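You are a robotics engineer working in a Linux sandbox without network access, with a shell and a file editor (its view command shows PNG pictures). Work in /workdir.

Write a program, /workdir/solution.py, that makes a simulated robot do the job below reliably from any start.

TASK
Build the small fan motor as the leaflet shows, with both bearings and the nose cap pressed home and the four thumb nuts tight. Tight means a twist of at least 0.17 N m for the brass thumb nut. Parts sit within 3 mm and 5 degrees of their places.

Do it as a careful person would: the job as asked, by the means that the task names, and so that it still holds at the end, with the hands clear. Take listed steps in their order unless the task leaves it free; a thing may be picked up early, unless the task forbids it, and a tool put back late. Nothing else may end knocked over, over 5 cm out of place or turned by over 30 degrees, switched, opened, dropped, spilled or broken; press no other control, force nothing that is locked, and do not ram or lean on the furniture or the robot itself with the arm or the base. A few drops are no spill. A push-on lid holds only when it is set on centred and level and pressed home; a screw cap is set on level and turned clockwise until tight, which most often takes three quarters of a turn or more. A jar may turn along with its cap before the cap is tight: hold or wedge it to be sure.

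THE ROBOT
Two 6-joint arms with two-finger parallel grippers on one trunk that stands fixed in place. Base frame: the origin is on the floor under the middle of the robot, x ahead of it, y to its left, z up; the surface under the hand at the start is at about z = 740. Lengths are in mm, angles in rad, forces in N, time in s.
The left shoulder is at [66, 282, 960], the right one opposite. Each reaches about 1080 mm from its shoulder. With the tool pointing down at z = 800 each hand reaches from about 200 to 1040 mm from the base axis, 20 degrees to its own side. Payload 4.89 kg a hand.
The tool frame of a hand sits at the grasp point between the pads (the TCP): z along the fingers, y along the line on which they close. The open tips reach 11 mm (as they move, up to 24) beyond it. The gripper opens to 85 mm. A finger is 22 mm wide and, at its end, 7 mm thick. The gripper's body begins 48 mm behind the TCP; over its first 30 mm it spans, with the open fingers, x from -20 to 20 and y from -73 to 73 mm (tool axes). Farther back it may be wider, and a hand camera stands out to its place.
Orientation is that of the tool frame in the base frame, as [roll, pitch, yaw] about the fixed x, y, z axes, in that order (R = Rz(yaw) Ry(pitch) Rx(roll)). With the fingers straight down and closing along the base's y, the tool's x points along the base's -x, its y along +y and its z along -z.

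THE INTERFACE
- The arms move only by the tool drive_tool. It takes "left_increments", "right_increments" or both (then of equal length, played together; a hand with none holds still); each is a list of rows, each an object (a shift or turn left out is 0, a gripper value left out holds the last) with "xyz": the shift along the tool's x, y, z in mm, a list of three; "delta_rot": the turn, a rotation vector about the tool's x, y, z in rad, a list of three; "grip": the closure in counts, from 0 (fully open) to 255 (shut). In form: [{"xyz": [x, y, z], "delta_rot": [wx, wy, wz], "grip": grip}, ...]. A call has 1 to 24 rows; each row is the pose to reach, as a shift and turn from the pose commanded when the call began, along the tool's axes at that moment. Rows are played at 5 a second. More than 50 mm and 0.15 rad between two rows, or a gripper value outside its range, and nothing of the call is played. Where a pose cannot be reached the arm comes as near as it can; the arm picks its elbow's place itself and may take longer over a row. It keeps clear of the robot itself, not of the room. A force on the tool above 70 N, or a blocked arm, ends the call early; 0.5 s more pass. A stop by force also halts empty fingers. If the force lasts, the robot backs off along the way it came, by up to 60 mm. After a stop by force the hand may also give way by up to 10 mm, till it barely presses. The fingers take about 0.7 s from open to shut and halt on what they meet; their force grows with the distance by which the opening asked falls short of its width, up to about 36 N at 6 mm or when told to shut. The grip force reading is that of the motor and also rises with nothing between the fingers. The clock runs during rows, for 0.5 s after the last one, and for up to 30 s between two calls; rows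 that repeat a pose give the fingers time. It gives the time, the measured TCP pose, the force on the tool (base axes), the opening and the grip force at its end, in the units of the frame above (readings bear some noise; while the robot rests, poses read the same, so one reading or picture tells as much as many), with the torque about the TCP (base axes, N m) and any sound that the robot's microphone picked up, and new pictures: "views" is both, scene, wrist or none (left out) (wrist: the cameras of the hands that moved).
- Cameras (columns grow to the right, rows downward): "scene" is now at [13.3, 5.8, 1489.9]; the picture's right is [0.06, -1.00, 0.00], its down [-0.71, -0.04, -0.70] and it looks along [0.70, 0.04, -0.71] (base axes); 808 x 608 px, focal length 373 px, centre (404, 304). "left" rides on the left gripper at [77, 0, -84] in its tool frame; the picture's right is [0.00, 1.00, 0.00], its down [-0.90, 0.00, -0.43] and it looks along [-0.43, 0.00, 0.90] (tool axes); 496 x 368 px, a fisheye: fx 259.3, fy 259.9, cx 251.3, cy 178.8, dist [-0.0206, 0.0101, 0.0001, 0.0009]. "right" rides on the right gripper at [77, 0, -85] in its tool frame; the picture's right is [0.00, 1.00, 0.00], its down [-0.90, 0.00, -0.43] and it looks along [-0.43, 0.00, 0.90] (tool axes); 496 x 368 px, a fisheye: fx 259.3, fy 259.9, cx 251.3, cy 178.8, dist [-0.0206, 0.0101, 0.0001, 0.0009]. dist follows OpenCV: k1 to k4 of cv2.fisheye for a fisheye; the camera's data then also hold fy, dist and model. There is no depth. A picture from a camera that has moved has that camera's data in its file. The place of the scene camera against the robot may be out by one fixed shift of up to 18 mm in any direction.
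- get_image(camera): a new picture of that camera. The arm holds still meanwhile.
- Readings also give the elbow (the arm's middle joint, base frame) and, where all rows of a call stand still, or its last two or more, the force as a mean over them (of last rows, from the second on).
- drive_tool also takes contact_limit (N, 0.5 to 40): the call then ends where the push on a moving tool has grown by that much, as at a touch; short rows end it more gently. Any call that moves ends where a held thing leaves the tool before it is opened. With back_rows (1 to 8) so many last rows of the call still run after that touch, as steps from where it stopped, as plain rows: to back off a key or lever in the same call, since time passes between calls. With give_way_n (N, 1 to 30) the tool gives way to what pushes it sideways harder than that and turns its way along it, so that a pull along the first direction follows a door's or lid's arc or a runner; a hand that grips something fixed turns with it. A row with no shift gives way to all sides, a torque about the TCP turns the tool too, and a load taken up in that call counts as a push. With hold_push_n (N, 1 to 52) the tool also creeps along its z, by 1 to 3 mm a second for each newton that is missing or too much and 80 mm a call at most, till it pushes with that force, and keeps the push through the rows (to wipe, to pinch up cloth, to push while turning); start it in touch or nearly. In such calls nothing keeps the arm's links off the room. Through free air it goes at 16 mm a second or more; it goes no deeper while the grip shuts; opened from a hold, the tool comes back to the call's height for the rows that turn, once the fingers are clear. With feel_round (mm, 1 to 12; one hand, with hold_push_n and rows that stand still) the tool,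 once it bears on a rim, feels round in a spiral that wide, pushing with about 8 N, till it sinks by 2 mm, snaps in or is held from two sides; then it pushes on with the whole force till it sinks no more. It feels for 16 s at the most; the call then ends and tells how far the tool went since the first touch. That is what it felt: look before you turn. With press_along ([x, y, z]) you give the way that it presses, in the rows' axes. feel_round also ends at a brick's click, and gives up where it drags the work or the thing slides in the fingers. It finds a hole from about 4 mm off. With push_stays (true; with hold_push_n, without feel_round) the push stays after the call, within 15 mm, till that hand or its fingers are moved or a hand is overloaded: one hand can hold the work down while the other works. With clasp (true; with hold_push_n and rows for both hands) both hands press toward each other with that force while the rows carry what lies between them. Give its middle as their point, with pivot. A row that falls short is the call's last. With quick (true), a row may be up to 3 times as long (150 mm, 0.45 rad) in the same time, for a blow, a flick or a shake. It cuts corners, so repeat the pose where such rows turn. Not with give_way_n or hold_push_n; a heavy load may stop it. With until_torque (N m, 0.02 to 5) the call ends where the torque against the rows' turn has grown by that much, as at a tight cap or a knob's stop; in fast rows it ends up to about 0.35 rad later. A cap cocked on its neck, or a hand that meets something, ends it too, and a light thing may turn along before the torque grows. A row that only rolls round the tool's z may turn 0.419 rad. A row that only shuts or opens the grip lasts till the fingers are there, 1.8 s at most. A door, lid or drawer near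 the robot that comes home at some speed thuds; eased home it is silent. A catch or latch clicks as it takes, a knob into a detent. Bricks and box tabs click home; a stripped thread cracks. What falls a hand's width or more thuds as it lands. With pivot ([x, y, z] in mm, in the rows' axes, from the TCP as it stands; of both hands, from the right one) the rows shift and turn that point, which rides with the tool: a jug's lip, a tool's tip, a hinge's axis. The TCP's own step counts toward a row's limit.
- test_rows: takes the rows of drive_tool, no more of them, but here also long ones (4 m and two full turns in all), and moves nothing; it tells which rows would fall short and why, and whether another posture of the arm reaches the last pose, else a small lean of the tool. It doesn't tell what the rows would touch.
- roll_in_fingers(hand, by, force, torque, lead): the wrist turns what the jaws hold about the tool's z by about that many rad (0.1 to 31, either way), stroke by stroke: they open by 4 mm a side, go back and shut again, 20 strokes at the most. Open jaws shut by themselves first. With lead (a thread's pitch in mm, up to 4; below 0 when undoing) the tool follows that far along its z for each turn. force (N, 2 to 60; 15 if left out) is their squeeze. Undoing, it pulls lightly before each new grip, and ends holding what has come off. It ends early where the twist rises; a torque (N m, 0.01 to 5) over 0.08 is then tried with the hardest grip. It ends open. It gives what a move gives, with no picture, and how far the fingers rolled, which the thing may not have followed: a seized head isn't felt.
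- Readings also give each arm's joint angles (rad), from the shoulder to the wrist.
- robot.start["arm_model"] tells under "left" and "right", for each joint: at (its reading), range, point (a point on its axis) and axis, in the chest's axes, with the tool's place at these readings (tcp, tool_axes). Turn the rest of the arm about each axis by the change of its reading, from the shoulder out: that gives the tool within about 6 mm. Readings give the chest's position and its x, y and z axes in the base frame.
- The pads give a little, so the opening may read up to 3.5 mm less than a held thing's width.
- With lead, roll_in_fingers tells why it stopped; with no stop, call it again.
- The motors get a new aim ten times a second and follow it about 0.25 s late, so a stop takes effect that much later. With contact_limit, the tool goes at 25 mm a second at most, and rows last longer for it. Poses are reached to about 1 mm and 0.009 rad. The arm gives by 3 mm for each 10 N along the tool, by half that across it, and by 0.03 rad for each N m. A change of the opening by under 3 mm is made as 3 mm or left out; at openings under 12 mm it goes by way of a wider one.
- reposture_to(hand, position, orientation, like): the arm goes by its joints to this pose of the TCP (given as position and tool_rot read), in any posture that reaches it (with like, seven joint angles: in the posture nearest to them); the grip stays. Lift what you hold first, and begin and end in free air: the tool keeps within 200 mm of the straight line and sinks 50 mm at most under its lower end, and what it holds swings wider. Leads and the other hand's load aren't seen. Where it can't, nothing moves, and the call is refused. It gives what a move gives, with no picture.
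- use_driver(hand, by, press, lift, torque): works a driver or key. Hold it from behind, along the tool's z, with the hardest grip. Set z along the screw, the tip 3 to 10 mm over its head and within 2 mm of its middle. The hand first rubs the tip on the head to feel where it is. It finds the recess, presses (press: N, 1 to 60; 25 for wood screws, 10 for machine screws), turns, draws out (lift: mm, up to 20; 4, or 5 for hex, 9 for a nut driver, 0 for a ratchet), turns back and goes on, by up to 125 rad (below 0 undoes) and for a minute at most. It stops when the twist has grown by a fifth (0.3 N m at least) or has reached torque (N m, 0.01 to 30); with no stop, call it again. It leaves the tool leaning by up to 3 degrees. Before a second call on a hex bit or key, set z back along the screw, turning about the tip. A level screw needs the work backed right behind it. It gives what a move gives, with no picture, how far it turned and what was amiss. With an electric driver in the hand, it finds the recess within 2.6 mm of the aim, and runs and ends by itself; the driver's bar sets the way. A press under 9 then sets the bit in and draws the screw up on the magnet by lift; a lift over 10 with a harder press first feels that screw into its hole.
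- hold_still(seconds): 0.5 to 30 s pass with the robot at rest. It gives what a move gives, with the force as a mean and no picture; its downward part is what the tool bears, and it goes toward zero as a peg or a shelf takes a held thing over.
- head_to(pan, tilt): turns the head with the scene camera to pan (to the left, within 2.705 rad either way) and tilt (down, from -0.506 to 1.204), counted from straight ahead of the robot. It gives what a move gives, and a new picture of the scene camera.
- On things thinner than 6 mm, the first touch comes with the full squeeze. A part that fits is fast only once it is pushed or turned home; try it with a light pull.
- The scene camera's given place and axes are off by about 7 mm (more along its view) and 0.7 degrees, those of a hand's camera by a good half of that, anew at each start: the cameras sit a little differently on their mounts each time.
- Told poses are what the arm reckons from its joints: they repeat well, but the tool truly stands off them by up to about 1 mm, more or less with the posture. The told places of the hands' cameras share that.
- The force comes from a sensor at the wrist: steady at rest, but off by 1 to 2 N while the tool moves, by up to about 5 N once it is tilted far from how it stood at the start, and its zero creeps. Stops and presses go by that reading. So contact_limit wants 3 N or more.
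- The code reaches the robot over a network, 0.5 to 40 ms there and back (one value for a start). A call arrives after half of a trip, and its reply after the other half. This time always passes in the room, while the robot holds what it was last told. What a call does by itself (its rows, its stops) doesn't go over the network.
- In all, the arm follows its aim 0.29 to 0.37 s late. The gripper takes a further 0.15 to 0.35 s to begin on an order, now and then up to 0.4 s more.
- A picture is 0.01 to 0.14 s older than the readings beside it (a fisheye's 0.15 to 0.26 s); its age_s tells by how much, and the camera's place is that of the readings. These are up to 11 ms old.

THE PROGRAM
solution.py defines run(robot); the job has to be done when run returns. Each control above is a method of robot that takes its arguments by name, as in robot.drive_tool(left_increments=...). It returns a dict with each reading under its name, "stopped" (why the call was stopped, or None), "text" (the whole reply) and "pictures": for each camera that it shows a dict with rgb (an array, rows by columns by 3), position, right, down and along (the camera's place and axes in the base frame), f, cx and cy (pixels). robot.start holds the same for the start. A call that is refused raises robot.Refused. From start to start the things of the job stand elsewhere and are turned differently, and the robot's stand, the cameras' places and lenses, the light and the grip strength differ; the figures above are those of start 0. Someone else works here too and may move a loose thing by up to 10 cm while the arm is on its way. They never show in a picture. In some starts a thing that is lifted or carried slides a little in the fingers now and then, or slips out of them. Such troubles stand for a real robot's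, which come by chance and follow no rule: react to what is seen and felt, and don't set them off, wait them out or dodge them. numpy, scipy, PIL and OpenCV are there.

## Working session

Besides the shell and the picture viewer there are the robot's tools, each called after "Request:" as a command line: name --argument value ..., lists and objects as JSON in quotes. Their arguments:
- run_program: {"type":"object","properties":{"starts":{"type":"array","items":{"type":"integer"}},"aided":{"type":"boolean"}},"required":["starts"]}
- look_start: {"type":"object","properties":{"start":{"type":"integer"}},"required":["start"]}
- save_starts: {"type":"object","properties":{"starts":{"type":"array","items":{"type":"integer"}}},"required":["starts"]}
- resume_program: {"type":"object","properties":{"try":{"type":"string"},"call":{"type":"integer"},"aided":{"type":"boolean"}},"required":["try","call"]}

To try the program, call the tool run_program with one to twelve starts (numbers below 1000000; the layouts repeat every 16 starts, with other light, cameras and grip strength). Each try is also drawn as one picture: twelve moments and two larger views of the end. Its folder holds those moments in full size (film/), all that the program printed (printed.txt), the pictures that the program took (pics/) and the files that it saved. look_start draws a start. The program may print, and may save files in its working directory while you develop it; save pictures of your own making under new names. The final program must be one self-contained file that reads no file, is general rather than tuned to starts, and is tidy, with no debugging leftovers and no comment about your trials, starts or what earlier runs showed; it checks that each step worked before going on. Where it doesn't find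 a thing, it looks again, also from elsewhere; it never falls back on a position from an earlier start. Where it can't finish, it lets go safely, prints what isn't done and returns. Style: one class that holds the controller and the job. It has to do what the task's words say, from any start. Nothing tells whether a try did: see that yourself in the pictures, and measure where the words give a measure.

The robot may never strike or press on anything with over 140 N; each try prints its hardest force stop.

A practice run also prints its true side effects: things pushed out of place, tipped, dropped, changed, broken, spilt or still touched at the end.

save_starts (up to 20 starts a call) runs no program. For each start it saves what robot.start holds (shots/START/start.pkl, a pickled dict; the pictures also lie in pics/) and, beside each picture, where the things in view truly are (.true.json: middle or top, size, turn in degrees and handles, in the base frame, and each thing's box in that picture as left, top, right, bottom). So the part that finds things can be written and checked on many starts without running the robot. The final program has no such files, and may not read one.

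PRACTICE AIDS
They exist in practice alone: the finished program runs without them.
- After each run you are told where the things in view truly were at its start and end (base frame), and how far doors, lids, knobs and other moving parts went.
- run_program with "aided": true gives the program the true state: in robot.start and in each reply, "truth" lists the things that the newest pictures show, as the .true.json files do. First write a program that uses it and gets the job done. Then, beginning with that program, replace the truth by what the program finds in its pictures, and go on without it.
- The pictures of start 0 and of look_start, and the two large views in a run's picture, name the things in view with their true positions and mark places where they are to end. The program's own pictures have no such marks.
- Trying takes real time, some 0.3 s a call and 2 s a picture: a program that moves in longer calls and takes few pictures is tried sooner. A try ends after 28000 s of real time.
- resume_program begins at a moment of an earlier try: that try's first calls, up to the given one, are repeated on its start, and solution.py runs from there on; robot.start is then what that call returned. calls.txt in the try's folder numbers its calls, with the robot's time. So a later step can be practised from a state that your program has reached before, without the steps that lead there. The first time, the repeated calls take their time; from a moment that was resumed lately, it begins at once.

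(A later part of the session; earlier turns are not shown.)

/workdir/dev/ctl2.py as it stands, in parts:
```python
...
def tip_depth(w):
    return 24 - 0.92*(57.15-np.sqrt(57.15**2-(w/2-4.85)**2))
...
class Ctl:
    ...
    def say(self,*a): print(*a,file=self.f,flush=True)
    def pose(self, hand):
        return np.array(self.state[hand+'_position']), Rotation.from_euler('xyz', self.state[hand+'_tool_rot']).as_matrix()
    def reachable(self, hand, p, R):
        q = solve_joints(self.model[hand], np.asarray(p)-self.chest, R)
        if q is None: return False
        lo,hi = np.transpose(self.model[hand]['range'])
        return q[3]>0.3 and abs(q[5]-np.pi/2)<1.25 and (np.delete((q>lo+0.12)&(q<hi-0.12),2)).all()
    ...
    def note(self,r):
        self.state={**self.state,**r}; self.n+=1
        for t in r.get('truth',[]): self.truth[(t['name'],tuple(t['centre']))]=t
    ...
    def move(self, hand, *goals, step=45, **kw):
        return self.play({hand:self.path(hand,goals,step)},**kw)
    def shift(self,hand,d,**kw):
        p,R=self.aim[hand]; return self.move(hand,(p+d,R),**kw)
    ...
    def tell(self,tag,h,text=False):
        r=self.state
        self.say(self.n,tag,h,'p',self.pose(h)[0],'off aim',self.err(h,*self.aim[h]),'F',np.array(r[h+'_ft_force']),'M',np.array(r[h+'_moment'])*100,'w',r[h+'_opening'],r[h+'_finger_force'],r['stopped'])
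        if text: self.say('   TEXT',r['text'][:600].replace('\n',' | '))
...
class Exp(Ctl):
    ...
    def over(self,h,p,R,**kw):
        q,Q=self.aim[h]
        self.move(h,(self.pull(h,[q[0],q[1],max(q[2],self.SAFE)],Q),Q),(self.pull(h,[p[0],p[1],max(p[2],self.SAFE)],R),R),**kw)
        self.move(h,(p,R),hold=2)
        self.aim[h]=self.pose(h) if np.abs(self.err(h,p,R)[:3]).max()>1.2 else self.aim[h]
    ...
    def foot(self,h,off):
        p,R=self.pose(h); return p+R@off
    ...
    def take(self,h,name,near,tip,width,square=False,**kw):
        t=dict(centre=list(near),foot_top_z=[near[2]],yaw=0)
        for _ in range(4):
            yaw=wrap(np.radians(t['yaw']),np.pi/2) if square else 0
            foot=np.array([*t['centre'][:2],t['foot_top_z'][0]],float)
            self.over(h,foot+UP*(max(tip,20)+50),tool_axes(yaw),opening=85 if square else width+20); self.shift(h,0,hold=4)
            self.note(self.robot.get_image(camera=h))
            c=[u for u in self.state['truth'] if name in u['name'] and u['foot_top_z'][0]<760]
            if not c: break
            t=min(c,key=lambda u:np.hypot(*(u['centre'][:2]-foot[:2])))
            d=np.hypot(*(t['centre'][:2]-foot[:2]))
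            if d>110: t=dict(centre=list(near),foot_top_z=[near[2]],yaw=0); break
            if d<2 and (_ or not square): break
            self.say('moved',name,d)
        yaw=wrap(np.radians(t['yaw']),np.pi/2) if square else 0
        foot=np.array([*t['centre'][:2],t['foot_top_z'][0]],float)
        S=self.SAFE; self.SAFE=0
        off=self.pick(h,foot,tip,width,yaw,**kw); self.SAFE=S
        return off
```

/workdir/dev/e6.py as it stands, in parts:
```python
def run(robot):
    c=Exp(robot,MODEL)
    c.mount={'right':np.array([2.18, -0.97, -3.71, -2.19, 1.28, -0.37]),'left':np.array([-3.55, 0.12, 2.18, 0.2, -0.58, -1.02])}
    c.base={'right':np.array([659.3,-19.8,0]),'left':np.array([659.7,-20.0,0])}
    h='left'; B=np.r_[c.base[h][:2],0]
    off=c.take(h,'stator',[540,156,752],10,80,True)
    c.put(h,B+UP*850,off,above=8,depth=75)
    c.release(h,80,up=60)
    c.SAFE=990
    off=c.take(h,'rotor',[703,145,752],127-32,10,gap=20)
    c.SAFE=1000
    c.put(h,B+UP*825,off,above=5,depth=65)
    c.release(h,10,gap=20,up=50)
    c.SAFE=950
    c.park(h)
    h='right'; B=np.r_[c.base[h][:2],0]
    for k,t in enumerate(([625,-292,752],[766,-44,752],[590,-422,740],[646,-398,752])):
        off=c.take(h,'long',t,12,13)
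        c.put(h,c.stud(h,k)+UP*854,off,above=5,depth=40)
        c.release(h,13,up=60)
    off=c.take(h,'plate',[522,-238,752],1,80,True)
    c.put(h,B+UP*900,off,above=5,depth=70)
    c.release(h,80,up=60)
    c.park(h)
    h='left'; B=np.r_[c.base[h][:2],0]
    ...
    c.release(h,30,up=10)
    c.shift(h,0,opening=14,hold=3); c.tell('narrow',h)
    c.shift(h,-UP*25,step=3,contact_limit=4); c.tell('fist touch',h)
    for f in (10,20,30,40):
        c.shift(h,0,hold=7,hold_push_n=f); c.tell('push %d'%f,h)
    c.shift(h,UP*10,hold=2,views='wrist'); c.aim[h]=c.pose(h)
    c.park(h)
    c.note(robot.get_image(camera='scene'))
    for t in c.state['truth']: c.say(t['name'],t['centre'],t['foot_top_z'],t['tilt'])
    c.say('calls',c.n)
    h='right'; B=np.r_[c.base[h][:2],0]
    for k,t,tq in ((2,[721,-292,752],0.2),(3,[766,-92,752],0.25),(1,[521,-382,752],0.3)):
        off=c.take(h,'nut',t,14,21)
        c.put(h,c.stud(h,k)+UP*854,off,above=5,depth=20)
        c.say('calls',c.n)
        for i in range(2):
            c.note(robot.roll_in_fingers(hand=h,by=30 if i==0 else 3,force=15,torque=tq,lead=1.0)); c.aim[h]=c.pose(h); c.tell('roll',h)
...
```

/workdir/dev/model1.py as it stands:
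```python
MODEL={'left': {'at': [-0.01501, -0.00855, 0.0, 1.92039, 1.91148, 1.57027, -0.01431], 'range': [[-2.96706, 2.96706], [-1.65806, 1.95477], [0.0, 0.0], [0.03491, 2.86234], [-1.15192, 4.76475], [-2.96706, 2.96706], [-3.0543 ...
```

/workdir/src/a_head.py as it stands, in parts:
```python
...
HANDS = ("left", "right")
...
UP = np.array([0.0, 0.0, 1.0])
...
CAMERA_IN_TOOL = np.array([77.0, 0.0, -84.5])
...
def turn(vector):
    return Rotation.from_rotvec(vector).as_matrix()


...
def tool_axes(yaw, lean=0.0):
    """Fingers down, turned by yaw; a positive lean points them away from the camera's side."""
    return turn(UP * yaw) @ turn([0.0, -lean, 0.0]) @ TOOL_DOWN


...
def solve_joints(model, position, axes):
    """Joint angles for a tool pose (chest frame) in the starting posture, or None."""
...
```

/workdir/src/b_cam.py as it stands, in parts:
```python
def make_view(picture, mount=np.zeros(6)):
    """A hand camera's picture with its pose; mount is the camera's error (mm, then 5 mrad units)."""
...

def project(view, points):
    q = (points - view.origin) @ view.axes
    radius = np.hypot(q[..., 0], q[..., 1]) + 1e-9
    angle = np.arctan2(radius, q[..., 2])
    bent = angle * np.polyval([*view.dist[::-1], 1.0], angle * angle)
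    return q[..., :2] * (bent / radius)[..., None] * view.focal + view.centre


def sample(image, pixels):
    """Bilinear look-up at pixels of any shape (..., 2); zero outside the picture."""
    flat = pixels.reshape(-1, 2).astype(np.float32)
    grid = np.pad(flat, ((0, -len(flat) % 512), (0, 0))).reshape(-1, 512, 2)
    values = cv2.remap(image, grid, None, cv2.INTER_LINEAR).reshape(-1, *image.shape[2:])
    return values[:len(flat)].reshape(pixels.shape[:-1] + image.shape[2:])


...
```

```bash
cd /workdir
python3 - <<'E'
s=open('dev/e6.py').read()
a=s.index("    h='left'; B=np.r_"); b=s.index("    h='right'; B=np.r_[c.base[h][:2],0]\n    for k,t,tq")
s=s[:a]+"    c.SAFE=950\n"+s[b:]
s=s.replace("for t in c.state['truth']: c.say(t['name'],t['centre'],t['foot_top_z'],t['tilt'])","for t in c.state['truth']: c.say({k:v for k,v in t.items() if k!='box'})")
open('dev/e7.py','w').write(s)
s=open('dev/ctl2.py').read()
s=s.replace("if name in u['name'] and u['foot_top_z'][0]<760","if name in u['name'] and u.get('foot_top_z',[999])[0]<760")
open('dev/ctl2.py','w').write(s)
E
cat src/a_head.py src/b_cam.py dev/model1.py dev/ctl2.py dev/e7.py > solution.py
```

```text
(no output)
```

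Request:
resume_program --try "009_start1" --call 219 --aided true

```text
start 1: the program ran to its end; ended at 847 s after 112 calls; force stops 0; side effects: none; picture: runs/010_start1/film.png
truly, at the start (base frame, mm): short spacer middle [556.0, 247.0, 763.0], turned -90.0 degrees; long spacer middle [625.0, -292.0, 766.0], turned 116.0 degrees; short spacer middle [732.0, 342.0, 763.0], turned 47.0 degrees; long spacer middle [766.0, -44.0, 766.0], turned 142.0 degrees; short spacer middle [535.0, 315.0, 763.0], turned -90.0 degrees; long spacer middle [590.0, -422.0, 754.0], turned 96.0 degrees; short spacer middle [755.0, 312.0, 763.0], turned 34.0 degrees; long spacer middle [646.0, -398.0, 766.0], turned 70.0 degrees; wound stator middle [540.0, 156.0, 770.0], turned -144.0 degrees; cage rotor middle [703.0, 145.0, 815.0], turned 149.0 degrees; motor front plate middle [522.0, -238.0, 761.0], turned 7.0 degrees; shaft collar middle [672.0, 306.0, 759.0], turned 57.0 degrees; blue fan middle [720.0, -188.0, 763.0], turned -90.0 degrees; sealed bearing middle [779.0, 217.0, 756.0], turned -106.0 degrees; sealed bearing middle [648.0, 438.0, 744.0], turned -58.0 degrees; brass thumb nut middle [721.0, -292.0, 764.0], turned -19.0 degrees
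truly, at the end (base frame, mm): short spacer middle [629.0, 11.0, 775.0], turned 51.0 degrees; long spacer middle [629.0, 11.0, 816.0], turned 155.0 degrees; short spacer middle [629.0, -51.0, 775.0], turned -90.0 degrees; long spacer middle [629.0, -51.0, 816.0], turned 111.0 degrees; short spacer middle [692.0, -51.0, 775.0], turned 4.0 degrees; long spacer middle [691.0, -52.0, 816.0], turned 61.0 degrees; wound stator middle [660.0, -20.0, 794.0], turned -180.0 degrees; cage rotor middle [660.0, -20.0, 833.0], turned 149.0 degrees; motor front plate middle [660.0, -20.0, 839.0], turned 0.0 degrees; shaft collar middle [660.0, -20.0, 857.0], turned 57.0 degrees; blue fan middle [661.0, -23.0, 875.0], turned -90.0 degrees; sealed bearing middle [660.0, -20.0, 846.0], turned -57.0 degrees; brass thumb nut middle [629.0, -51.0, 850.0], turned -138.0 degrees; brass thumb nut middle [698.0, -451.0, 752.0], turned -45.0 degrees; brass thumb nut middle [691.0, -51.0, 850.0], turned -73.0 degrees; brass thumb nut middle [629.0, 11.0, 850.0], turned -72.0 degrees
```

```bash
cd /workdir && grep -v TEXT runs/010_start1/log.txt | cut -c1-300 | grep -v -e ' open ' -e ' up ' -e 'at part' -e above -e lifted | sed 's/off aim \[[^]]*\]//' | head -70;  P=runs/010_start1/pics; ls $P | grep png | tr '\n' ' '
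```

```text
8 shut right p [ 720.6 -292.5  789.6]  F [-0.4 -0.4 -0.6] M [ 1. -3. -2.] w 20.5 32.6 None
13 touch right p [628.5 -50.7 879.8]  F [ 0.2 -0.2 -0.5] M [ 3. -1. -1.] w 20.5 32.6 stopped in row 8 (right hand): the force on the tool changed by as much as was asked; the commanded pose now lies on the row's line, as far along as the tool got
   foot at [628.8 -50.7 842.2] wanted [628.3 -50.8 854. ]
calls 13
14 roll right p [628.6 -50.7 877.4]  F [-0.4 -0.1 -0.8] M [ 0. -4. -3.] w 31.5 0.1 None
['time_s: 499.9', 'fingers rolled: 17.977', 'strokes: 7']
brass thumb nut [629.0, -51.0, 851.0] [839.0, 863.0] 0 33.0
16 roll right p [628.7 -50.8 876.9]  F [-0.9 -0.8 -0.7] M [ 12. -11.  -2.] w 31.5 0.1 None
['time_s: 523.2', 'fingers rolled: 3.002', 'strokes: 3']
brass thumb nut [629.0, -51.0, 850.0] [838.0, 862.0] 0 -138.0
26 shut right p [766.2 -91.1 789.9]  F [-0.4  0.1 -0.8] M [ 2. -4. -2.] w 20.7 32.9 None
31 touch right p [691.  -50.7 879.5]  F [-0.9  0.5 -1. ] M [-16. -13.  -1.] w 20.7 32.3 stopped in row 8 (right hand): the force on the tool changed by as much as was asked; the commanded pose now lies on the row's line, as far along as the tool got
   foot at [690.7 -50.7 841.6] wanted [690.3 -50.8 854. ]
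calls 31
32 roll right p [691.  -51.1 877.6]  F [ 0.   0.8 -1.5] M [-11.   2.  -2.] w 31.5 0.1 None
['time_s: 607.2', 'fingers rolled: 17.977', 'strokes: 7']
brass thumb nut [629.0, -51.0, 850.0] [838.0, 862.0] 0 -138.0
34 roll right p [691.3 -50.9 877.1]  F [-0.7  0.  -1.7] M [  1. -10.  -2.] w 31.5 0.1 None
['time_s: 630.0', 'fingers rolled: 3.002', 'strokes: 3']
brass thumb nut [629.0, -51.0, 850.0] [838.0, 862.0] 0 -138.0
44 shut right p [ 520.3 -381.9  789.5]  F [-0.4  0.5 -0.7] M [-8. -3. -3.] w 20.7 33.0 None
49 touch right p [628.5  11.2 879.1]  F [-0.7  0.6 -0.3] M [-8. -5. -4.] w 20.7 32.9 stopped in row 8 (right hand): the force on the tool changed by as much as was asked; the commanded pose now lies on the row's line, as far along as the tool got
   foot at [628.9  11.2 841.6] wanted [628.3  11.2 854. ]
calls 49
50 roll right p [629.2  11.4 876.7]  F [-0.5 -0.1 -0.9] M [ 0. -7. -2.] w 31.5 0.1 None
['time_s: 715.8', 'fingers rolled: 17.802', 'strokes: 7']
brass thumb nut [629.0, -51.0, 850.0] [838.0, 862.0] 0 -138.0
52 roll right p [629.2  11.4 875.9]  F [-0.6  0.  -1.3] M [-1. -9. -2.] w 31.5 0.0 None
['time_s: 739.4', 'fingers rolled: 3.002', 'strokes: 3']
brass thumb nut [629.0, -51.0, 850.0] [838.0, 862.0] 0 -138.0
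calls 55
63 shut left p [671.4 306.2 780.4]  F [-0.8  0.3  0. ] M [ -7. -12.   1.] w 17.9 32.6 None
68 touch left p [659.1 -20.1 878.3]  F [-1.3 -0.4  0.4] M [  3. -17.   1.] w 17.9 33.1 stopped in row 21 (left hand): the force on the tool changed by as much as was asked; the commanded pose now lies on the row's line, as far along as the tool got
   foot at [659.8 -20.1 849.9] wanted [659.7 -20.  897. ]
calls 71
79 shut right p [ 722.2 -188.6  790.1]  F [-0.3  0.2 -0.1] M [ 0. -5. -1.] w 32.0 33.2 None
84 touch right p [661.2 -19.7 902.2]  F [-0.4  0.8  0. ] M [-11.  -7.   0.] w 32.0 32.9 stopped in row 15 (right hand): the force on the tool changed by as much as was asked; the commanded pose now lies on the row's line, as far along as the tool got
   foot at [660.  -19.7 864.1] wanted [659.3 -19.8 897. ]
94 shut right p [ 670.1 -329.8  780.5]  F [-0.1  0.3 -0.5] M [-5. -2. -1.] w 22.1 32.8 None
99 touch right p [659.6 -19.7 916.7]  F [-0.7 -0.2  0.3] M [  3. -10.   0.] w 22.1 32.7 stopped in row 7 (right hand): the force on the tool changed by as much as was asked; the commanded pose now lies on the row's line, as far along as the tool got
   foot at [659.5 -19.7 888.2] wanted [659.3 -19.8 897. ]
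102 narrow right p [659.3 -19.8 946.6]  F [-1.  -0.1 -0.8] M [  3. -14.  -2.] w 0.0 27.1 None
103 fist touch right p [660.  -19.5 934.5]  F [ 0.2 -0.5  0.6] M [ 8.  2. -1.] w 0.0 22.7 stopped in row 7 (right hand): the force on the tool changed by as much as was asked; the commanded pose now lies on the row's line, as far along as the tool got
104 push 10 right p [660.4 -19.5 933.2]  F [-1.1 -0.2  8.7] M [-4. -4. -2.] w 0.0 22.8 None
105 push 15 right p [660.3 -19.6 933.1]  F [-0.9  0.1 16.4] M [-4. -3. -2.] w 0.0 23.5 None
106 push 20 right p [660.6 -19.  933.2]  F [-1.4 -0.8 18.1] M [-2. -4. -2.] w 0.0 23.0 None
107 push 25 right p [661.2 -19.2 933.2]  F [-1.2 -0.2 25.7] M [-6.  0. -2.] w 0.0 22.9 None
108 push 30 right p [660.8 -19.3 933.1]  F [-1.4  0.5 30. ] M [-15.  -4.  -1.] w 0.0 22.7 None
109 push 40 right p [661.5 -18.5 932.8]  F [-1.3 -0.6 40.7] M [-8.  5. -2.] w 0.0 22.5 None
{'name': 'long spacer', 'centre': [629.0, 11.0, 816.0], 'size': [13.0, 13.0, 28.0], 'yaw': 155.0, 'tilt': 0, 'foot_top_z': [802.0, 830.0]}
{'name': 'short spacer', 'centre': [629.0, -51.0, 775.0], 'size': [13.0, 13.0, 22.0], 'yaw': -90.0, 'tilt': 0, 'foot_top_z': [764.0, 786.0]}
{'name': 'long spacer', 'centre': [629.0, -51.0, 816.0], 'size': [13.0, 13.0, 28.0], 'yaw': 111.0, 'tilt': 0, 'foot_top_z': [802.0, 830.0]}
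{'name': 'wound stator', 'centre': [660.0, -20.0, 794.0], 'size': [80.0, 80.0, 37.0], 'yaw': -180.0, 'tilt': 0, 'foot_top_z': [775.0, 812.0]}
{'name': 'cage rotor', 'centre': [660.0, -20.0, 833.0], 'size': [41.0, 41.0, 127.0], 'yaw': 149.0, 'tilt': 0, 'foot_top_z': [770.0, 897.0]}
{'name': 'motor front plate', 'centre': [660.0, -20.0, 839.0], 'size': [80.0, 80.0, 18.0], 'yaw': 0.0, 'tilt': 0, 'foot_top_z': [830.0, 848.0]}
{'name': 'shaft collar', 'centre': [660.0, -20.0, 857.0], 'size': [18.0, 17.0, 14.0], 'yaw': 57.0, 'tilt': 0, 'foot_top_z': [850.0, 864.0]}
{'name': 'blue fan', 'centre': [661.0, -23.0, 875.0], 'size': [117.0, 121.0, 22.0], 'yaw': -90.0, 'tilt': 0, 'foot_top_z': [864.0, 886.0]}
{'name': 'sealed bearing', 'centre': [660.0, -20.0, 846.0], 'size': [30.0, 30.0, 9.0], 'yaw': -57.0, 'tilt': 0, 'foot_top_z': [841.0, 850.0]}
{'name': 'brass thumb nut', 'centre': [629.0, -51.0, 850.0], 'size': [21.0, 21.0, 24.0], 'yaw': -138.0, 'tilt': 0, 'foot_top_z': [838.0, 862.0]}
{'name': 'brass thumb nut', 'centre': [698.0, -451.0, 752.0], 'size': [21.0, 21.0, 24.0], 'yaw': -45.0, 'tilt': 180, 'foot_top_z': [740.0, 764.0]}
{'name': 'brass thumb nut', 'centre': [691.0, -51.0, 850.0], 'size': [21.0, 21.0, 24.0], 'yaw': -73.0, 'tilt': 0, 'foot_top_z': [838.0, 862.0]}
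{'name': 'brass thumb nut', 'centre': [629.0, 11.0, 850.0], 'size': [21.0, 21.0, 24.0], 'yaw': -72.0, 'tilt': 0, 'foot_top_z': [838.0, 862.0]}
{'name': 'nose cap', 'centre': [660.0, -20.0, 899.0], 'size': [22.0, 22.0, 23.0], 'yaw': 121.0, 'tilt': 0, 'foot_top_z': [887.0, 910.0]}
{'name': 'towel', 'centre': [673.0, 700.0, 760.0], 'corners': [[551.0, 753.0, 741.0], [560.0, 648.0, 756.0], [825.0, 642.0, 747.0], [779.0, 788.0, 748.0]], 'top_z': 808.0, 'own_corners': [[603.0, 743.0, 741.0], [560.0, 648.0, 756.0], [818.0, 659.0, 741.0], [769.0, 789.0, 741.0]], 'lies_open': 0.28}
{'name': 'khaki work shorts', 'centre': [629.0, -744.0, 775.0], 'corners': [[521.0, -699.0, 749.0], [656.0, -868.0, 758.0], [761.0, -790.0, 752.0], [682.0, -621.0, 750.0]], 'top_z': 869.0, 'own_corners': [[615.0, -792.0, 741.0], [736.0, -784.0, 741.0], [746.0, -676.0, 744.0], [597.0, -652.0, 743.0]]
267_right.png 270_right.png 272_right.png 275_right.png 276_right.png 279_right.png 281_right.png 287_right.png 290_right.png 292_right.png 295_right.png 296_right.png 299_right.png 301_right.png 306_right.png 310_right.png 312_right.png 315_right.png 316_right.png 319_right.png 321_right.png 327_left.png 330_left.png 333_left.png 336_left.png 337_left.png 339_left.png 344_right.png 347_right.png 349_right.png 352_right.png 354_right.png 356_right.png 360_right.png 363_right.png 365_right.png 368_right.png 369_right.png 371_right.png 381_right.png 383_scene.png 
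```

```bash
cd /workdir
grep -n roll runs/010_start1/calls.txt
cat > dev/e8.py <<'E'
def run(robot):
    c=Exp(robot,MODEL); c.SAFE=950
    c.base={'right':np.array([659.3,-19.8,0]),'left':np.array([659.7,-20.0,0])}
    h='right'
    def brief(): c.say([l for l in c.state['text'].split('\n') if not l.startswith(('left','right','chest','head'))])
    def nuts(f):
        c.note(robot.get_image(camera=h)); out=[t for t in c.state['truth'] if 'nut' in t['name'] and f(t)]
        for t in out: c.say(t['name'],t['centre'],t['foot_top_z'],t['tilt'],t['yaw'])
        return out
    for i in range(3):
        c.note(robot.roll_in_fingers(hand=h,by=30,force=15,torque=0.22,lead=1.0)); c.aim[h]=c.pose(h); c.tell('roll',h); brief()
        nuts(lambda t:t['centre'][2]>800)
        if c.state['stopped']: break
    p,R=c.pose(h); c.move(h,(p,tool_axes(1.0)),hold=1)
    c.shift(h,0,opening=0,hold=3); c.tell('grip',h)
    for k in range(6):
        p,R=c.aim[h]; c.move(h,(p,R@turn([0,0,0.02])),hold=2); c.tell('twist',h)
        if abs(c.state[h+'_moment'][2])>0.26: break
    c.shift(h,0,opening=32,hold=2); c.tell('open',h); nuts(lambda t:t['centre'][2]>800)
    c.shift(h,UP*70,hold=1); c.aim[h]=c.pose(h)
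    # flip
    c.SAFE=900
    ctr=np.array([698,-451,740+6.5]); 
    def grip_pose(point,R,w,clear=1.0,floor=740):
        lean=np.arccos(-R[2,2]); tip=point+R[:,2]*max(0,(point[2]-floor-clear-11*np.sin(lean))/np.cos(lean))
        tip[2]=max(tip[2],floor+clear+11*np.sin(lean))
        return tip-R[:,2]*tip_depth(w)
    R=tool_axes(0,0.52); p=grip_pose(ctr,R,21)
    c.over(h,p-R[:,2]*50,R,opening=40); c.move(h,(p,R),step=10,hold=2,views='wrist'); c.tell('at',h)
    c.shift(h,0,opening=0,hold=2); c.tell('shut',h)
    off=R.T@(ctr-c.pose(h)[0]); off[1]=0
    c.shift(h,UP*70,hold=1,views='wrist')
    R2=tool_axes(0,0.52-np.pi/2); spot=np.array([600,-330,752+10.5]); p2=spot-R2@off
    c.say('reach',c.reachable(h,p2,R2),solve_joints(MODEL[h],p2-c.chest,R2))
    c.move(h,(p2+UP*70,R2),hold=2,views='both'); c.tell('over',h); nuts(lambda t:t['centre'][1]<-300)
    c.move(h,(p2+UP*10,R2),hold=2); c.move(h,(p2-UP*4,R2),step=2,contact_limit=3,views='both'); c.tell('down',h); c.say(c.foot(h,off))
    c.shift(h,0,opening=40,hold=3,views='wrist'); c.shift(h,UP*60,hold=2,views='wrist'); nuts(lambda t:t['centre'][1]<-300)
    c.move(h,([600,-330,880],tool_axes(0)),hold=2,views='wrist'); nuts(lambda t:t['centre'][1]<-300)
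E
cat src/a_head.py src/b_cam.py dev/model1.py dev/ctl2.py dev/e8.py > solution.py
```

```text
233:233 499.9 s roll_in_fingers
235:235 523.2 s roll_in_fingers
251:251 607.2 s roll_in_fingers
253:253 630.0 s roll_in_fingers
269:269 715.8 s roll_in_fingers
271:271 739.4 s roll_in_fingers
```

Request:
resume_program --try "010_start1" --call 271 --aided true

```text
start 1: the program ran to its end; ended at 876 s after 31 calls; force stops 0; side effects: none; picture: runs/011_start1/film.png
truly, at the start (base frame, mm): short spacer middle [556.0, 247.0, 763.0], turned -90.0 degrees; long spacer middle [625.0, -292.0, 766.0], turned 116.0 degrees; short spacer middle [732.0, 342.0, 763.0], turned 47.0 degrees; long spacer middle [766.0, -44.0, 766.0], turned 142.0 degrees; short spacer middle [535.0, 315.0, 763.0], turned -90.0 degrees; long spacer middle [590.0, -422.0, 754.0], turned 96.0 degrees; short spacer middle [755.0, 312.0, 763.0], turned 34.0 degrees; long spacer middle [646.0, -398.0, 766.0], turned 70.0 degrees; wound stator middle [540.0, 156.0, 770.0], turned -144.0 degrees; cage rotor middle [703.0, 145.0, 815.0], turned 149.0 degrees; motor front plate middle [522.0, -238.0, 761.0], turned 7.0 degrees; shaft collar middle [672.0, 306.0, 759.0], turned 57.0 degrees; blue fan middle [720.0, -188.0, 763.0], turned -90.0 degrees; sealed bearing middle [779.0, 217.0, 756.0], turned -106.0 degrees; sealed bearing middle [648.0, 438.0, 744.0], turned -58.0 degrees; brass thumb nut middle [721.0, -292.0, 764.0], turned -19.0 degrees
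truly, at the end (base frame, mm): short spacer middle [629.0, 11.0, 775.0], turned 51.0 degrees; long spacer middle [629.0, 11.0, 816.0], turned 155.0 degrees; short spacer middle [629.0, -51.0, 775.0], turned -90.0 degrees; long spacer middle [629.0, -51.0, 816.0], turned 111.0 degrees; short spacer middle [691.0, -51.0, 775.0], turned 4.0 degrees; long spacer middle [691.0, -52.0, 816.0], turned 62.0 degrees; wound stator middle [660.0, -20.0, 794.0], turned -180.0 degrees; cage rotor middle [660.0, -20.0, 833.0], turned 148.0 degrees; motor front plate middle [661.0, -20.0, 839.0], turned 0.0 degrees; shaft collar middle [672.0, 306.0, 759.0], turned 57.0 degrees; blue fan middle [721.0, -189.0, 763.0], turned -90.0 degrees; sealed bearing middle [660.0, -20.0, 846.0], turned -57.0 degrees; brass thumb nut middle [629.0, -51.0, 850.0], turned -138.0 degrees; brass thumb nut middle [605.0, -330.0, 762.0], turned -90.0 degrees; brass thumb nut middle [691.0, -51.0, 850.0], turned -73.0 degrees; brass thumb nut middle [629.0, 11.0, 848.0], turned 38.0 degrees
```

```bash
cd /workdir; cut -c1-330 runs/011_start1/log.txt | head -60; ls runs/011_start1/pics | grep png | tr '\n' ' '
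```

```text
1 roll right p [629.3  11.5 874.6] off aim [0. 0. 0. 0. 0. 0.] F [-0.2 -0.2 -0.7] M [ 3. -6.  0.] w 31.5 0.0 None
['time_s: 798.9', 'fingers rolled: 12.793', 'strokes: 6']
brass thumb nut [629.0, -51.0, 850.0] [838.0, 862.0] 0 -138.0
brass thumb nut [691.0, -51.0, 850.0] [838.0, 862.0] 0 -73.0
brass thumb nut [629.0, 11.0, 848.0] [836.0, 860.0] 0 -131.0
3 roll right p [629.2  11.5 875.2] off aim [0. 0. 0. 0. 0. 0.] F [-0.1  0.7 -1.1] M [-9. -1. -2.] w 31.5 0.0 the twist at the wrist rose to the torque asked for
['time_s: 823.6', 'fingers rolled: 2.374', 'strokes: 3', 'stopped: the twist at the wrist rose to the torque asked for']
brass thumb nut [629.0, -51.0, 850.0] [838.0, 862.0] 0 -138.0
brass thumb nut [691.0, -51.0, 850.0] [838.0, 862.0] 0 -73.0
brass thumb nut [629.0, 11.0, 848.0] [836.0, 860.0] 0 41.0
5 roll right p [629.1  11.5 875.2] off aim [0. 0. 0. 0. 0. 0.] F [-0.5  0.2 -0.9] M [-3. -7. -2.] w 31.5 0.1 the twist at the wrist rose to the torque asked for
['time_s: 835.9', 'fingers rolled: 0.017', 'strokes: 2', 'stopped: the twist at the wrist rose to the torque asked for']
brass thumb nut [629.0, -51.0, 850.0] [838.0, 862.0] 0 -138.0
brass thumb nut [691.0, -51.0, 850.0] [838.0, 862.0] 0 -73.0
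brass thumb nut [629.0, 11.0, 848.0] [836.0, 860.0] 0 38.0
8 grip right p [629.2  11.8 875.1] off aim [ 0.1  0.3 -0.1  3.9 -3.2 -2.4] F [-1.8  1.4 -0.9] M [ -6. -14.  -1.] w 20.5 32.5 None
9 twist right p [629.2  11.7 875.1] off aim [ 0.1  0.2 -0.1  4.4 -2.4  2.6] F [-0.8  0.8 -1.4] M [-12. -10.   6.] w 20.5 32.3 None
10 twist right p [629.2  11.8 875.1] off aim [ 0.1  0.3 -0.1  4.4 -2.4  8.6] F [-0.3  0.7 -1.3] M [-7. -6.  9.] w 20.5 32.5 None
11 twist right p [629.2  11.8 875.1] off aim [ 0.1  0.3 -0.1  4.4 -2.5  5.6] F [-0.3  0.9 -1.1] M [-10.  -9.  10.] w 20.5 33.4 None
12 twist right p [629.4  11.8 875.1] off aim [ 0.3  0.3 -0.1  2.2  2.9  5.6] F [ 0.2  0.4 -0.9] M [-7. -5. 11.] w 20.5 32.9 None
13 twist right p [629.4  11.8 875.1] off aim [ 0.3  0.3 -0.1  2.2  2.8  7.6] F [-0.3  0.2 -0.7] M [ 7. -2. 15.] w 20.5 32.7 None
14 twist right p [629.4  11.8 875.1] off aim [ 0.3  0.3 -0.1  2.3  2.8  2.6] F [-0.5 -0.7 -1.3] M [ -5. -13.  15.] w 20.5 32.6 None
15 open right p [629.3  12.  875.6] off aim [ 0.2  0.5  0.4 -0.4 -0.5  4.6] F [-1.   1.2  0.4] M [ -7. -10.  -1.] w 32.4 0.1 None
brass thumb nut [629.0, -51.0, 850.0] [838.0, 862.0] 0 -138.0
brass thumb nut [691.0, -51.0, 850.0] [838.0, 862.0] 0 -73.0
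brass thumb nut [629.0, 11.0, 848.0] [836.0, 860.0] 0 38.0
20 at right p [ 686.3 -450.7  766.5] off aim [ 0.1  0.3 -0.6 -1.4 -0.   6.8] F [ 0.   0.1 -0.9] M [-3. -2. -1.] w 40.5 0.2 None
21 shut right p [ 686.3 -450.7  766.5] off aim [ 0.1  0.3 -0.6 -1.4 -0.   6.8] F [ 0.2  0.1 -0.7] M [-4.  3.  0.] w 20.5 32.7 None
reach True [-0.1  1.1  0.   1.   1.   1.6 -0. ]
23 over right p [ 620.  -329.6  843.6] off aim [ 0.   0.4 -0.6  0.2  0.2 -1.9] F [-0.2 -0.3 -1.2] M [13. -2. -2.] w 20.5 32.7 None
brass thumb nut [605.0, -330.0, 832.0] [818.0, 847.0] 90 -90.0
26 down right p [ 620.3 -329.8  773.6] off aim [0. 0. 0. 0. 0. 0.] F [-0.7 -0.7  1.5] M [ 16. -24.  -8.] w 20.5 32.7 stopped in row 7 (right hand): the force on the tool changed by as much as was asked; the commanded pose now lies on the row's line, as far along as the tool got
[ 600.3 -329.8  761.9]
brass thumb nut [605.0, -330.0, 762.0] [747.0, 777.0] 90 -90.0
brass thumb nut [605.0, -330.0, 762.0] [747.0, 777.0] 90 -90.0
325_right.png 327_right.png 329_right.png 340_right.png 344_right.png 346_right.png 347_right.png 347_scene.png 348_right.png 350_right.png 350_scene.png 351_right.png 352_right.png 353_right.png 354_right.png 355_right.png 
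```

```bash
cd /workdir
cat > dev/data.py <<'E'
import pickle,glob,time,json,sys
for _f in sorted(glob.glob('/workdir/src/[a-e]_*.py')): exec(compile(open(_f).read(),_f,'exec'))
np.set_printoptions(suppress=True,linewidth=200,precision=2)
STARTS=[16,19,21,23,24,25,26,27,28,29,30,31]
M=pickle.load(open('/workdir/dev/mounts.pkl','rb'))
def load(s): return pickle.load(open(f'/workdir/runs/005_start{s}/data.pkl','rb'))
E
cat > dev/mos.py <<'E'
from data import *
out=[]
for s in STARTS:
    d=load(s); b=M[str(s),'left'][:2]; print(s,b, M[str(s),'right'][:2])
    X,Y=np.meshgrid(b[0]+np.arange(290,-290,-2.),b[1]+np.arange(560,-560,-2.),indexing='ij'); P=np.stack([X,Y,0*X+748],-1)
    S=[]
    for l in d['log']:
        if l['tag']=='survey':
            for h,p in l['pics'].items():
                v=make_view(p,M[str(s),h][3:]); v.free[215:]=0; u=project(v,P); im=sample(v.rgb,u)
                im[(sample(v.free,u)<1)|(np.hypot(X-v.origin[0],Y-v.origin[1])>270)]=np.nan; S.append(im)
    out.append(np.nan_to_num(np.nanmedian(S,0))[...,::-1].clip(0,255).astype(np.uint8))
cv2.imwrite('../m0.png',np.vstack([np.hstack(out[i:i+3]) for i in range(0,12,3)]))
E
cd dev && python3 mos.py 2>/dev/null
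```

```text
16 [810.04  30.27] [810.91  28.78]
19 [660.57  29.74] [660.45  28.9 ]
21 [ 709.94 -120.83] [ 708.74 -121.07]
23 [710.11 -69.67] [711.42 -70.76]
24 [659.69 -20.48] [658.9  -20.09]
25 [809.77 -19.53] [810.   -19.25]
26 [ 709.59 -119.65] [ 709.39 -120.19]
27 [609.88  29.63] [610.32  30.21]
28 [809.61  30.09] [811.1  29.6]
29 [659.17 -20.89] [661.77 -19.9 ]
30 [809.79  30.5 ] [810.11  31.21]
31 [ 760.12 -120.12] [ 759.92 -120.28]
```

View /workdir/m0.png

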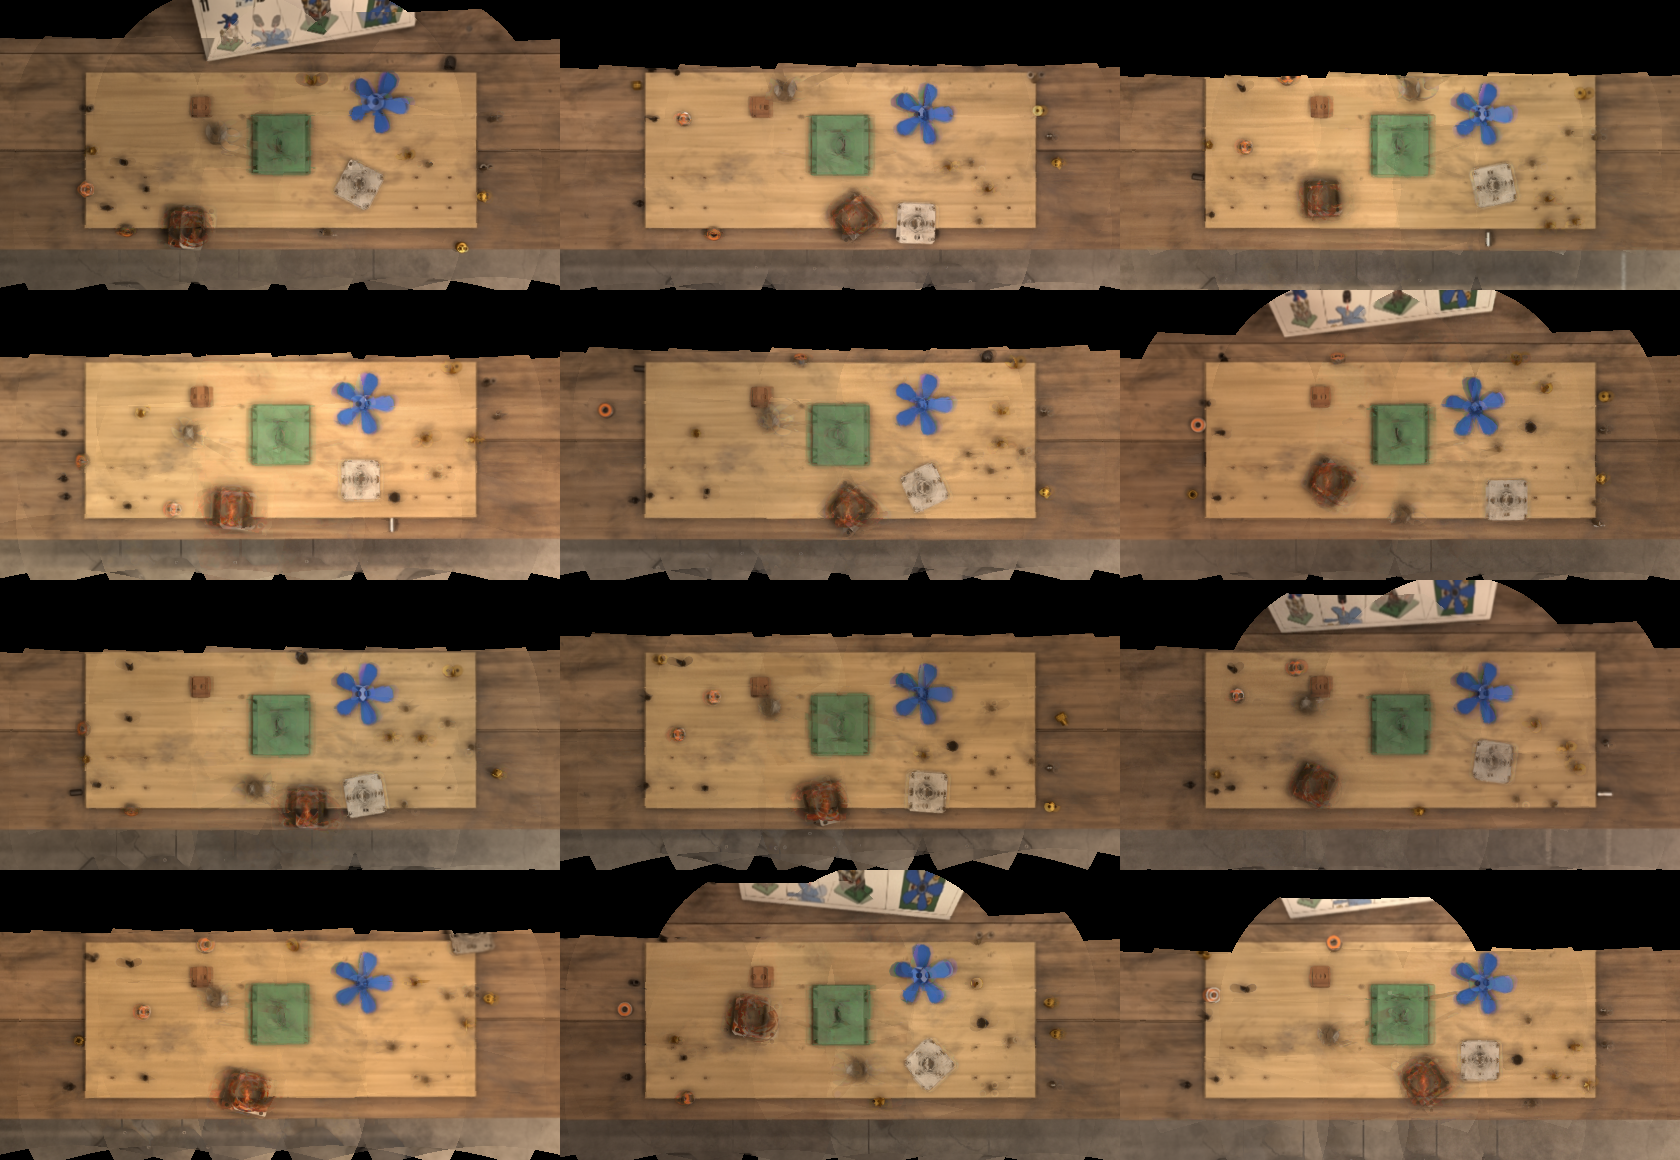

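```bash
cd /workdir
python3 - <<'E'
s=open('src/a_head.py').read()
s+='''

def tip_depth(opening):
    """How far the fingertips reach beyond the TCP."""
    return 24 - 0.92 * (57.15 - np.sqrt(57.15 ** 2 - (opening / 2 - 4.85) ** 2))


def hand_boxes(opening):
    """Low and high corners of boxes that enclose the hand: fingers, palm, then body, camera and wrist."""
    inner, tip = opening / 2, tip_depth(opening)
    finger = np.array([[[-11, inner, tip - 40], [11, inner + 7.5, tip]],
                       [[-9, inner, tip - 40], [9, inner + 15, tip - 15]],
                       [[-14, inner, -50], [14, inner + 32, tip - 38]],
                       [[-20, inner - 3, -50], [20, inner + 15, tip - 38]]])
    other = np.sort(finger * [1, -1, 1], axis=1)
    rest = [[[-20, -73, -80], [20, 73, -48]], [[-40, -40, -160], [40, 40, -78]],
            [[35, -25, -130], [100, 25, -68]], [[-60, -60, -330], [60, 60, -160]]]
    return np.concatenate([finger, other, rest])


def corners(boxes):
    picks = np.array(list(itertools.product((0, 1), repeat=3)))
    return boxes[:, picks, np.arange(3)]
'''
open('src/a_head.py','w').write(s)
s=open('src/b_cam.py').read()
s=s.replace('''def project(view, points):''','''def mask_hand(view, position, axes, opening, margin=3):
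    """Leaves the fingers and the dark rim of the lens out of the usable part of the picture."""
    rows, columns = np.indices(view.free.shape)
    hidden = (np.hypot(columns - view.centre[0], rows - view.centre[1]) > 255).astype(np.uint8)
    for box in corners(hand_boxes(opening)[:9]) @ axes.T + position:
        edges = (box[:, None, None] + np.linspace(0, 1, 4)[:, None] * (box - box[:, None])[:, :, None])
        outline = cv2.convexHull(project(view, edges.reshape(-1, 3)).round().astype(np.int32))
        cv2.fillConvexPoly(hidden, outline, 1)
    view.free[cv2.dilate(hidden, np.ones((2 * margin + 1,) * 2)) > 0] = 0


def project(view, points):''')
open('src/b_cam.py','w').write(s)
s=open('dev/data.py').read()
s+='''
def views_of(s,d,tag,hands=HANDS):
    out=[]
    for l in d['log']:
        if l['tag']==tag:
            for h,p in l['pics'].items():
                if h in hands:
                    v=make_view(p,M[str(s),h][3:]); r=l['r']; v.thing=l.get('thing')
                    mask_hand(v,np.array(r[h+'_position']),Rotation.from_euler('xyz',r[h+'_tool_rot']).as_matrix(),r[h+'_opening']); out.append(v)
    return out
def png(view,scale=1):
    return cv2.resize(view.rgb[...,::-1].clip(0,255).astype(np.uint8),None,fx=scale,fy=scale,interpolation=cv2.INTER_CUBIC)
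'''
open('dev/data.py','w').write(s)
E
cat > dev/t1.py <<'E'
from data import *
def fromfile(f,mount,w):
    j=json.load(open(f+'.json')); j['rgb']=cv2.imread(f+'.png')[...,::-1]; j['fy']=j.get('fy',j['f'])
    v=make_view(j,np.array(mount))
    Rc=np.array([[0,1,0],[-.9028,0,-.43],[-.43,0,.9028]]).T
    R=v.told_axes@Rc.T; p=v.told_origin-R@CAMERA_IN_TOOL
    mask_hand(v,p,R,w); return v
L=[-3.55, 0.12, 2.18, 0.2, -0.58, -1.02]
vs=[fromfile('../runs/006_start1/pics/'+n,L,w) for n,w in(('018_left',85),('024_left',46.5),('026_left',29),('101_left',22.8),('045_left',0))]
d=load(16); vs.append(views_of(16,d,'survey')[15])
out=[]
for v in vs:
    im=png(v); c,_=cv2.findContours((v.free>0).astype(np.uint8),cv2.RETR_LIST,cv2.CHAIN_APPROX_NONE); cv2.drawContours(im,c,-1,(0,255,255),1); out.append(im)
cv2.imwrite('../m0.png',np.vstack([np.hstack(out[:3]),np.hstack(out[3:])]))
E
cd dev && python3 t1.py
```

```text
(no output)
```

View /workdir/m0.png

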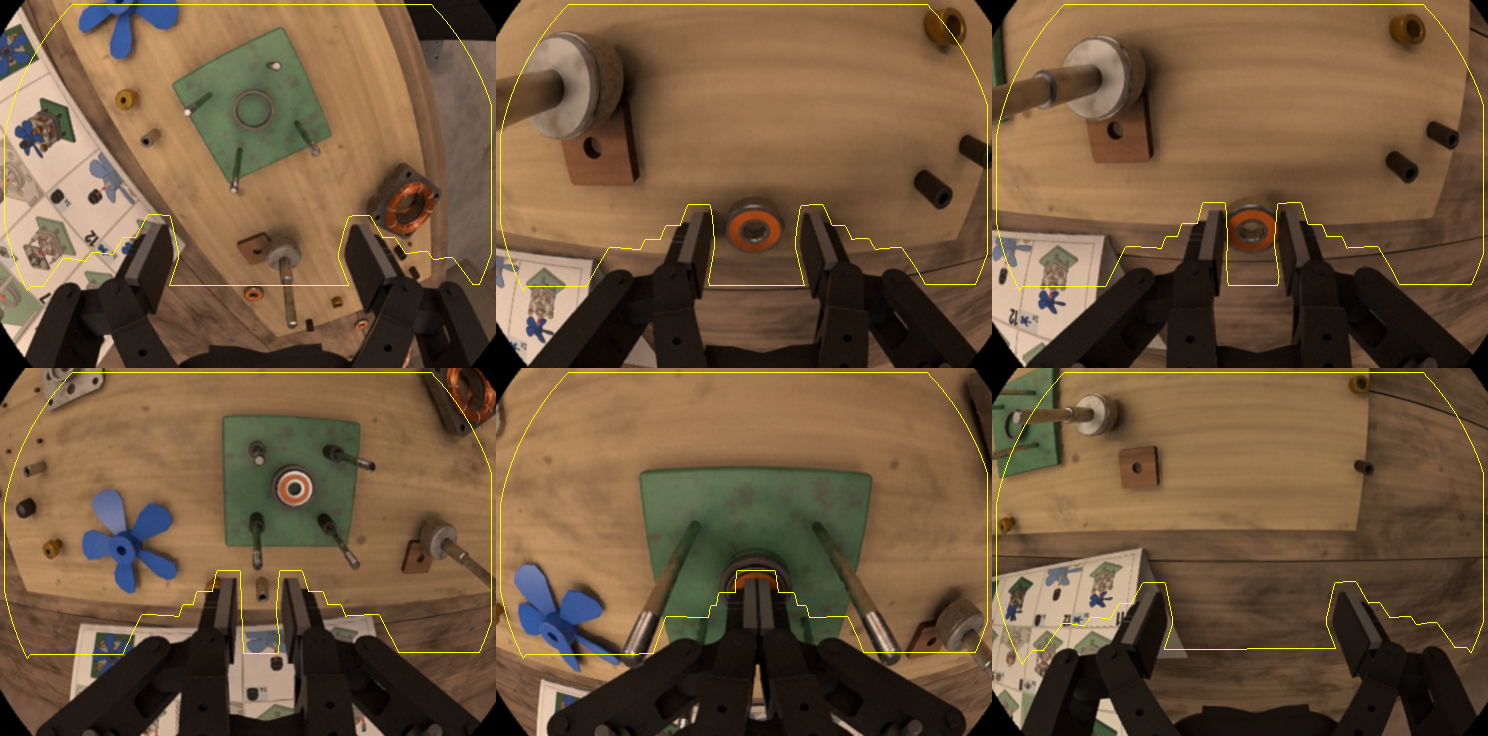

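```bash
cd /workdir && cat > dev/z.py <<'E'
import cv2,numpy as np
def crop(f,x,y,h,sz=340,g=1.5):
    im=cv2.imread(f'runs/{f}.png'); im=cv2.copyMakeBorder(im,100,100,100,100,0)
    return np.clip(cv2.resize(im[y+100-h:y+100+h,x+100-h:x+100+h],(sz,sz),interpolation=cv2.INTER_CUBIC)*g,0,255).astype(np.uint8)
A=[crop('010_start1/pics/360_right',255,180,40,g=2),crop('010_start1/pics/363_right',255,225,45,g=2),crop('010_start1/pics/371_right',255,200,60,g=2),crop('010_start1/pics/330_left',255,225,40),crop('010_start1/pics/344_right',255,180,110),
crop('011_start1/pics/344_right',255,220,45),crop('011_start1/pics/347_right',255,220,45),crop('011_start1/pics/355_right',255,150,45),crop('009_start1/pics/155_right',255,235,45),crop('009_start1/pics/133_left',255,190,110)]
cv2.imwrite('m0.png',np.vstack([np.hstack(A[:5]),np.hstack(A[5:])]))
E
python3 dev/z.py
```

```text
(no output)
```

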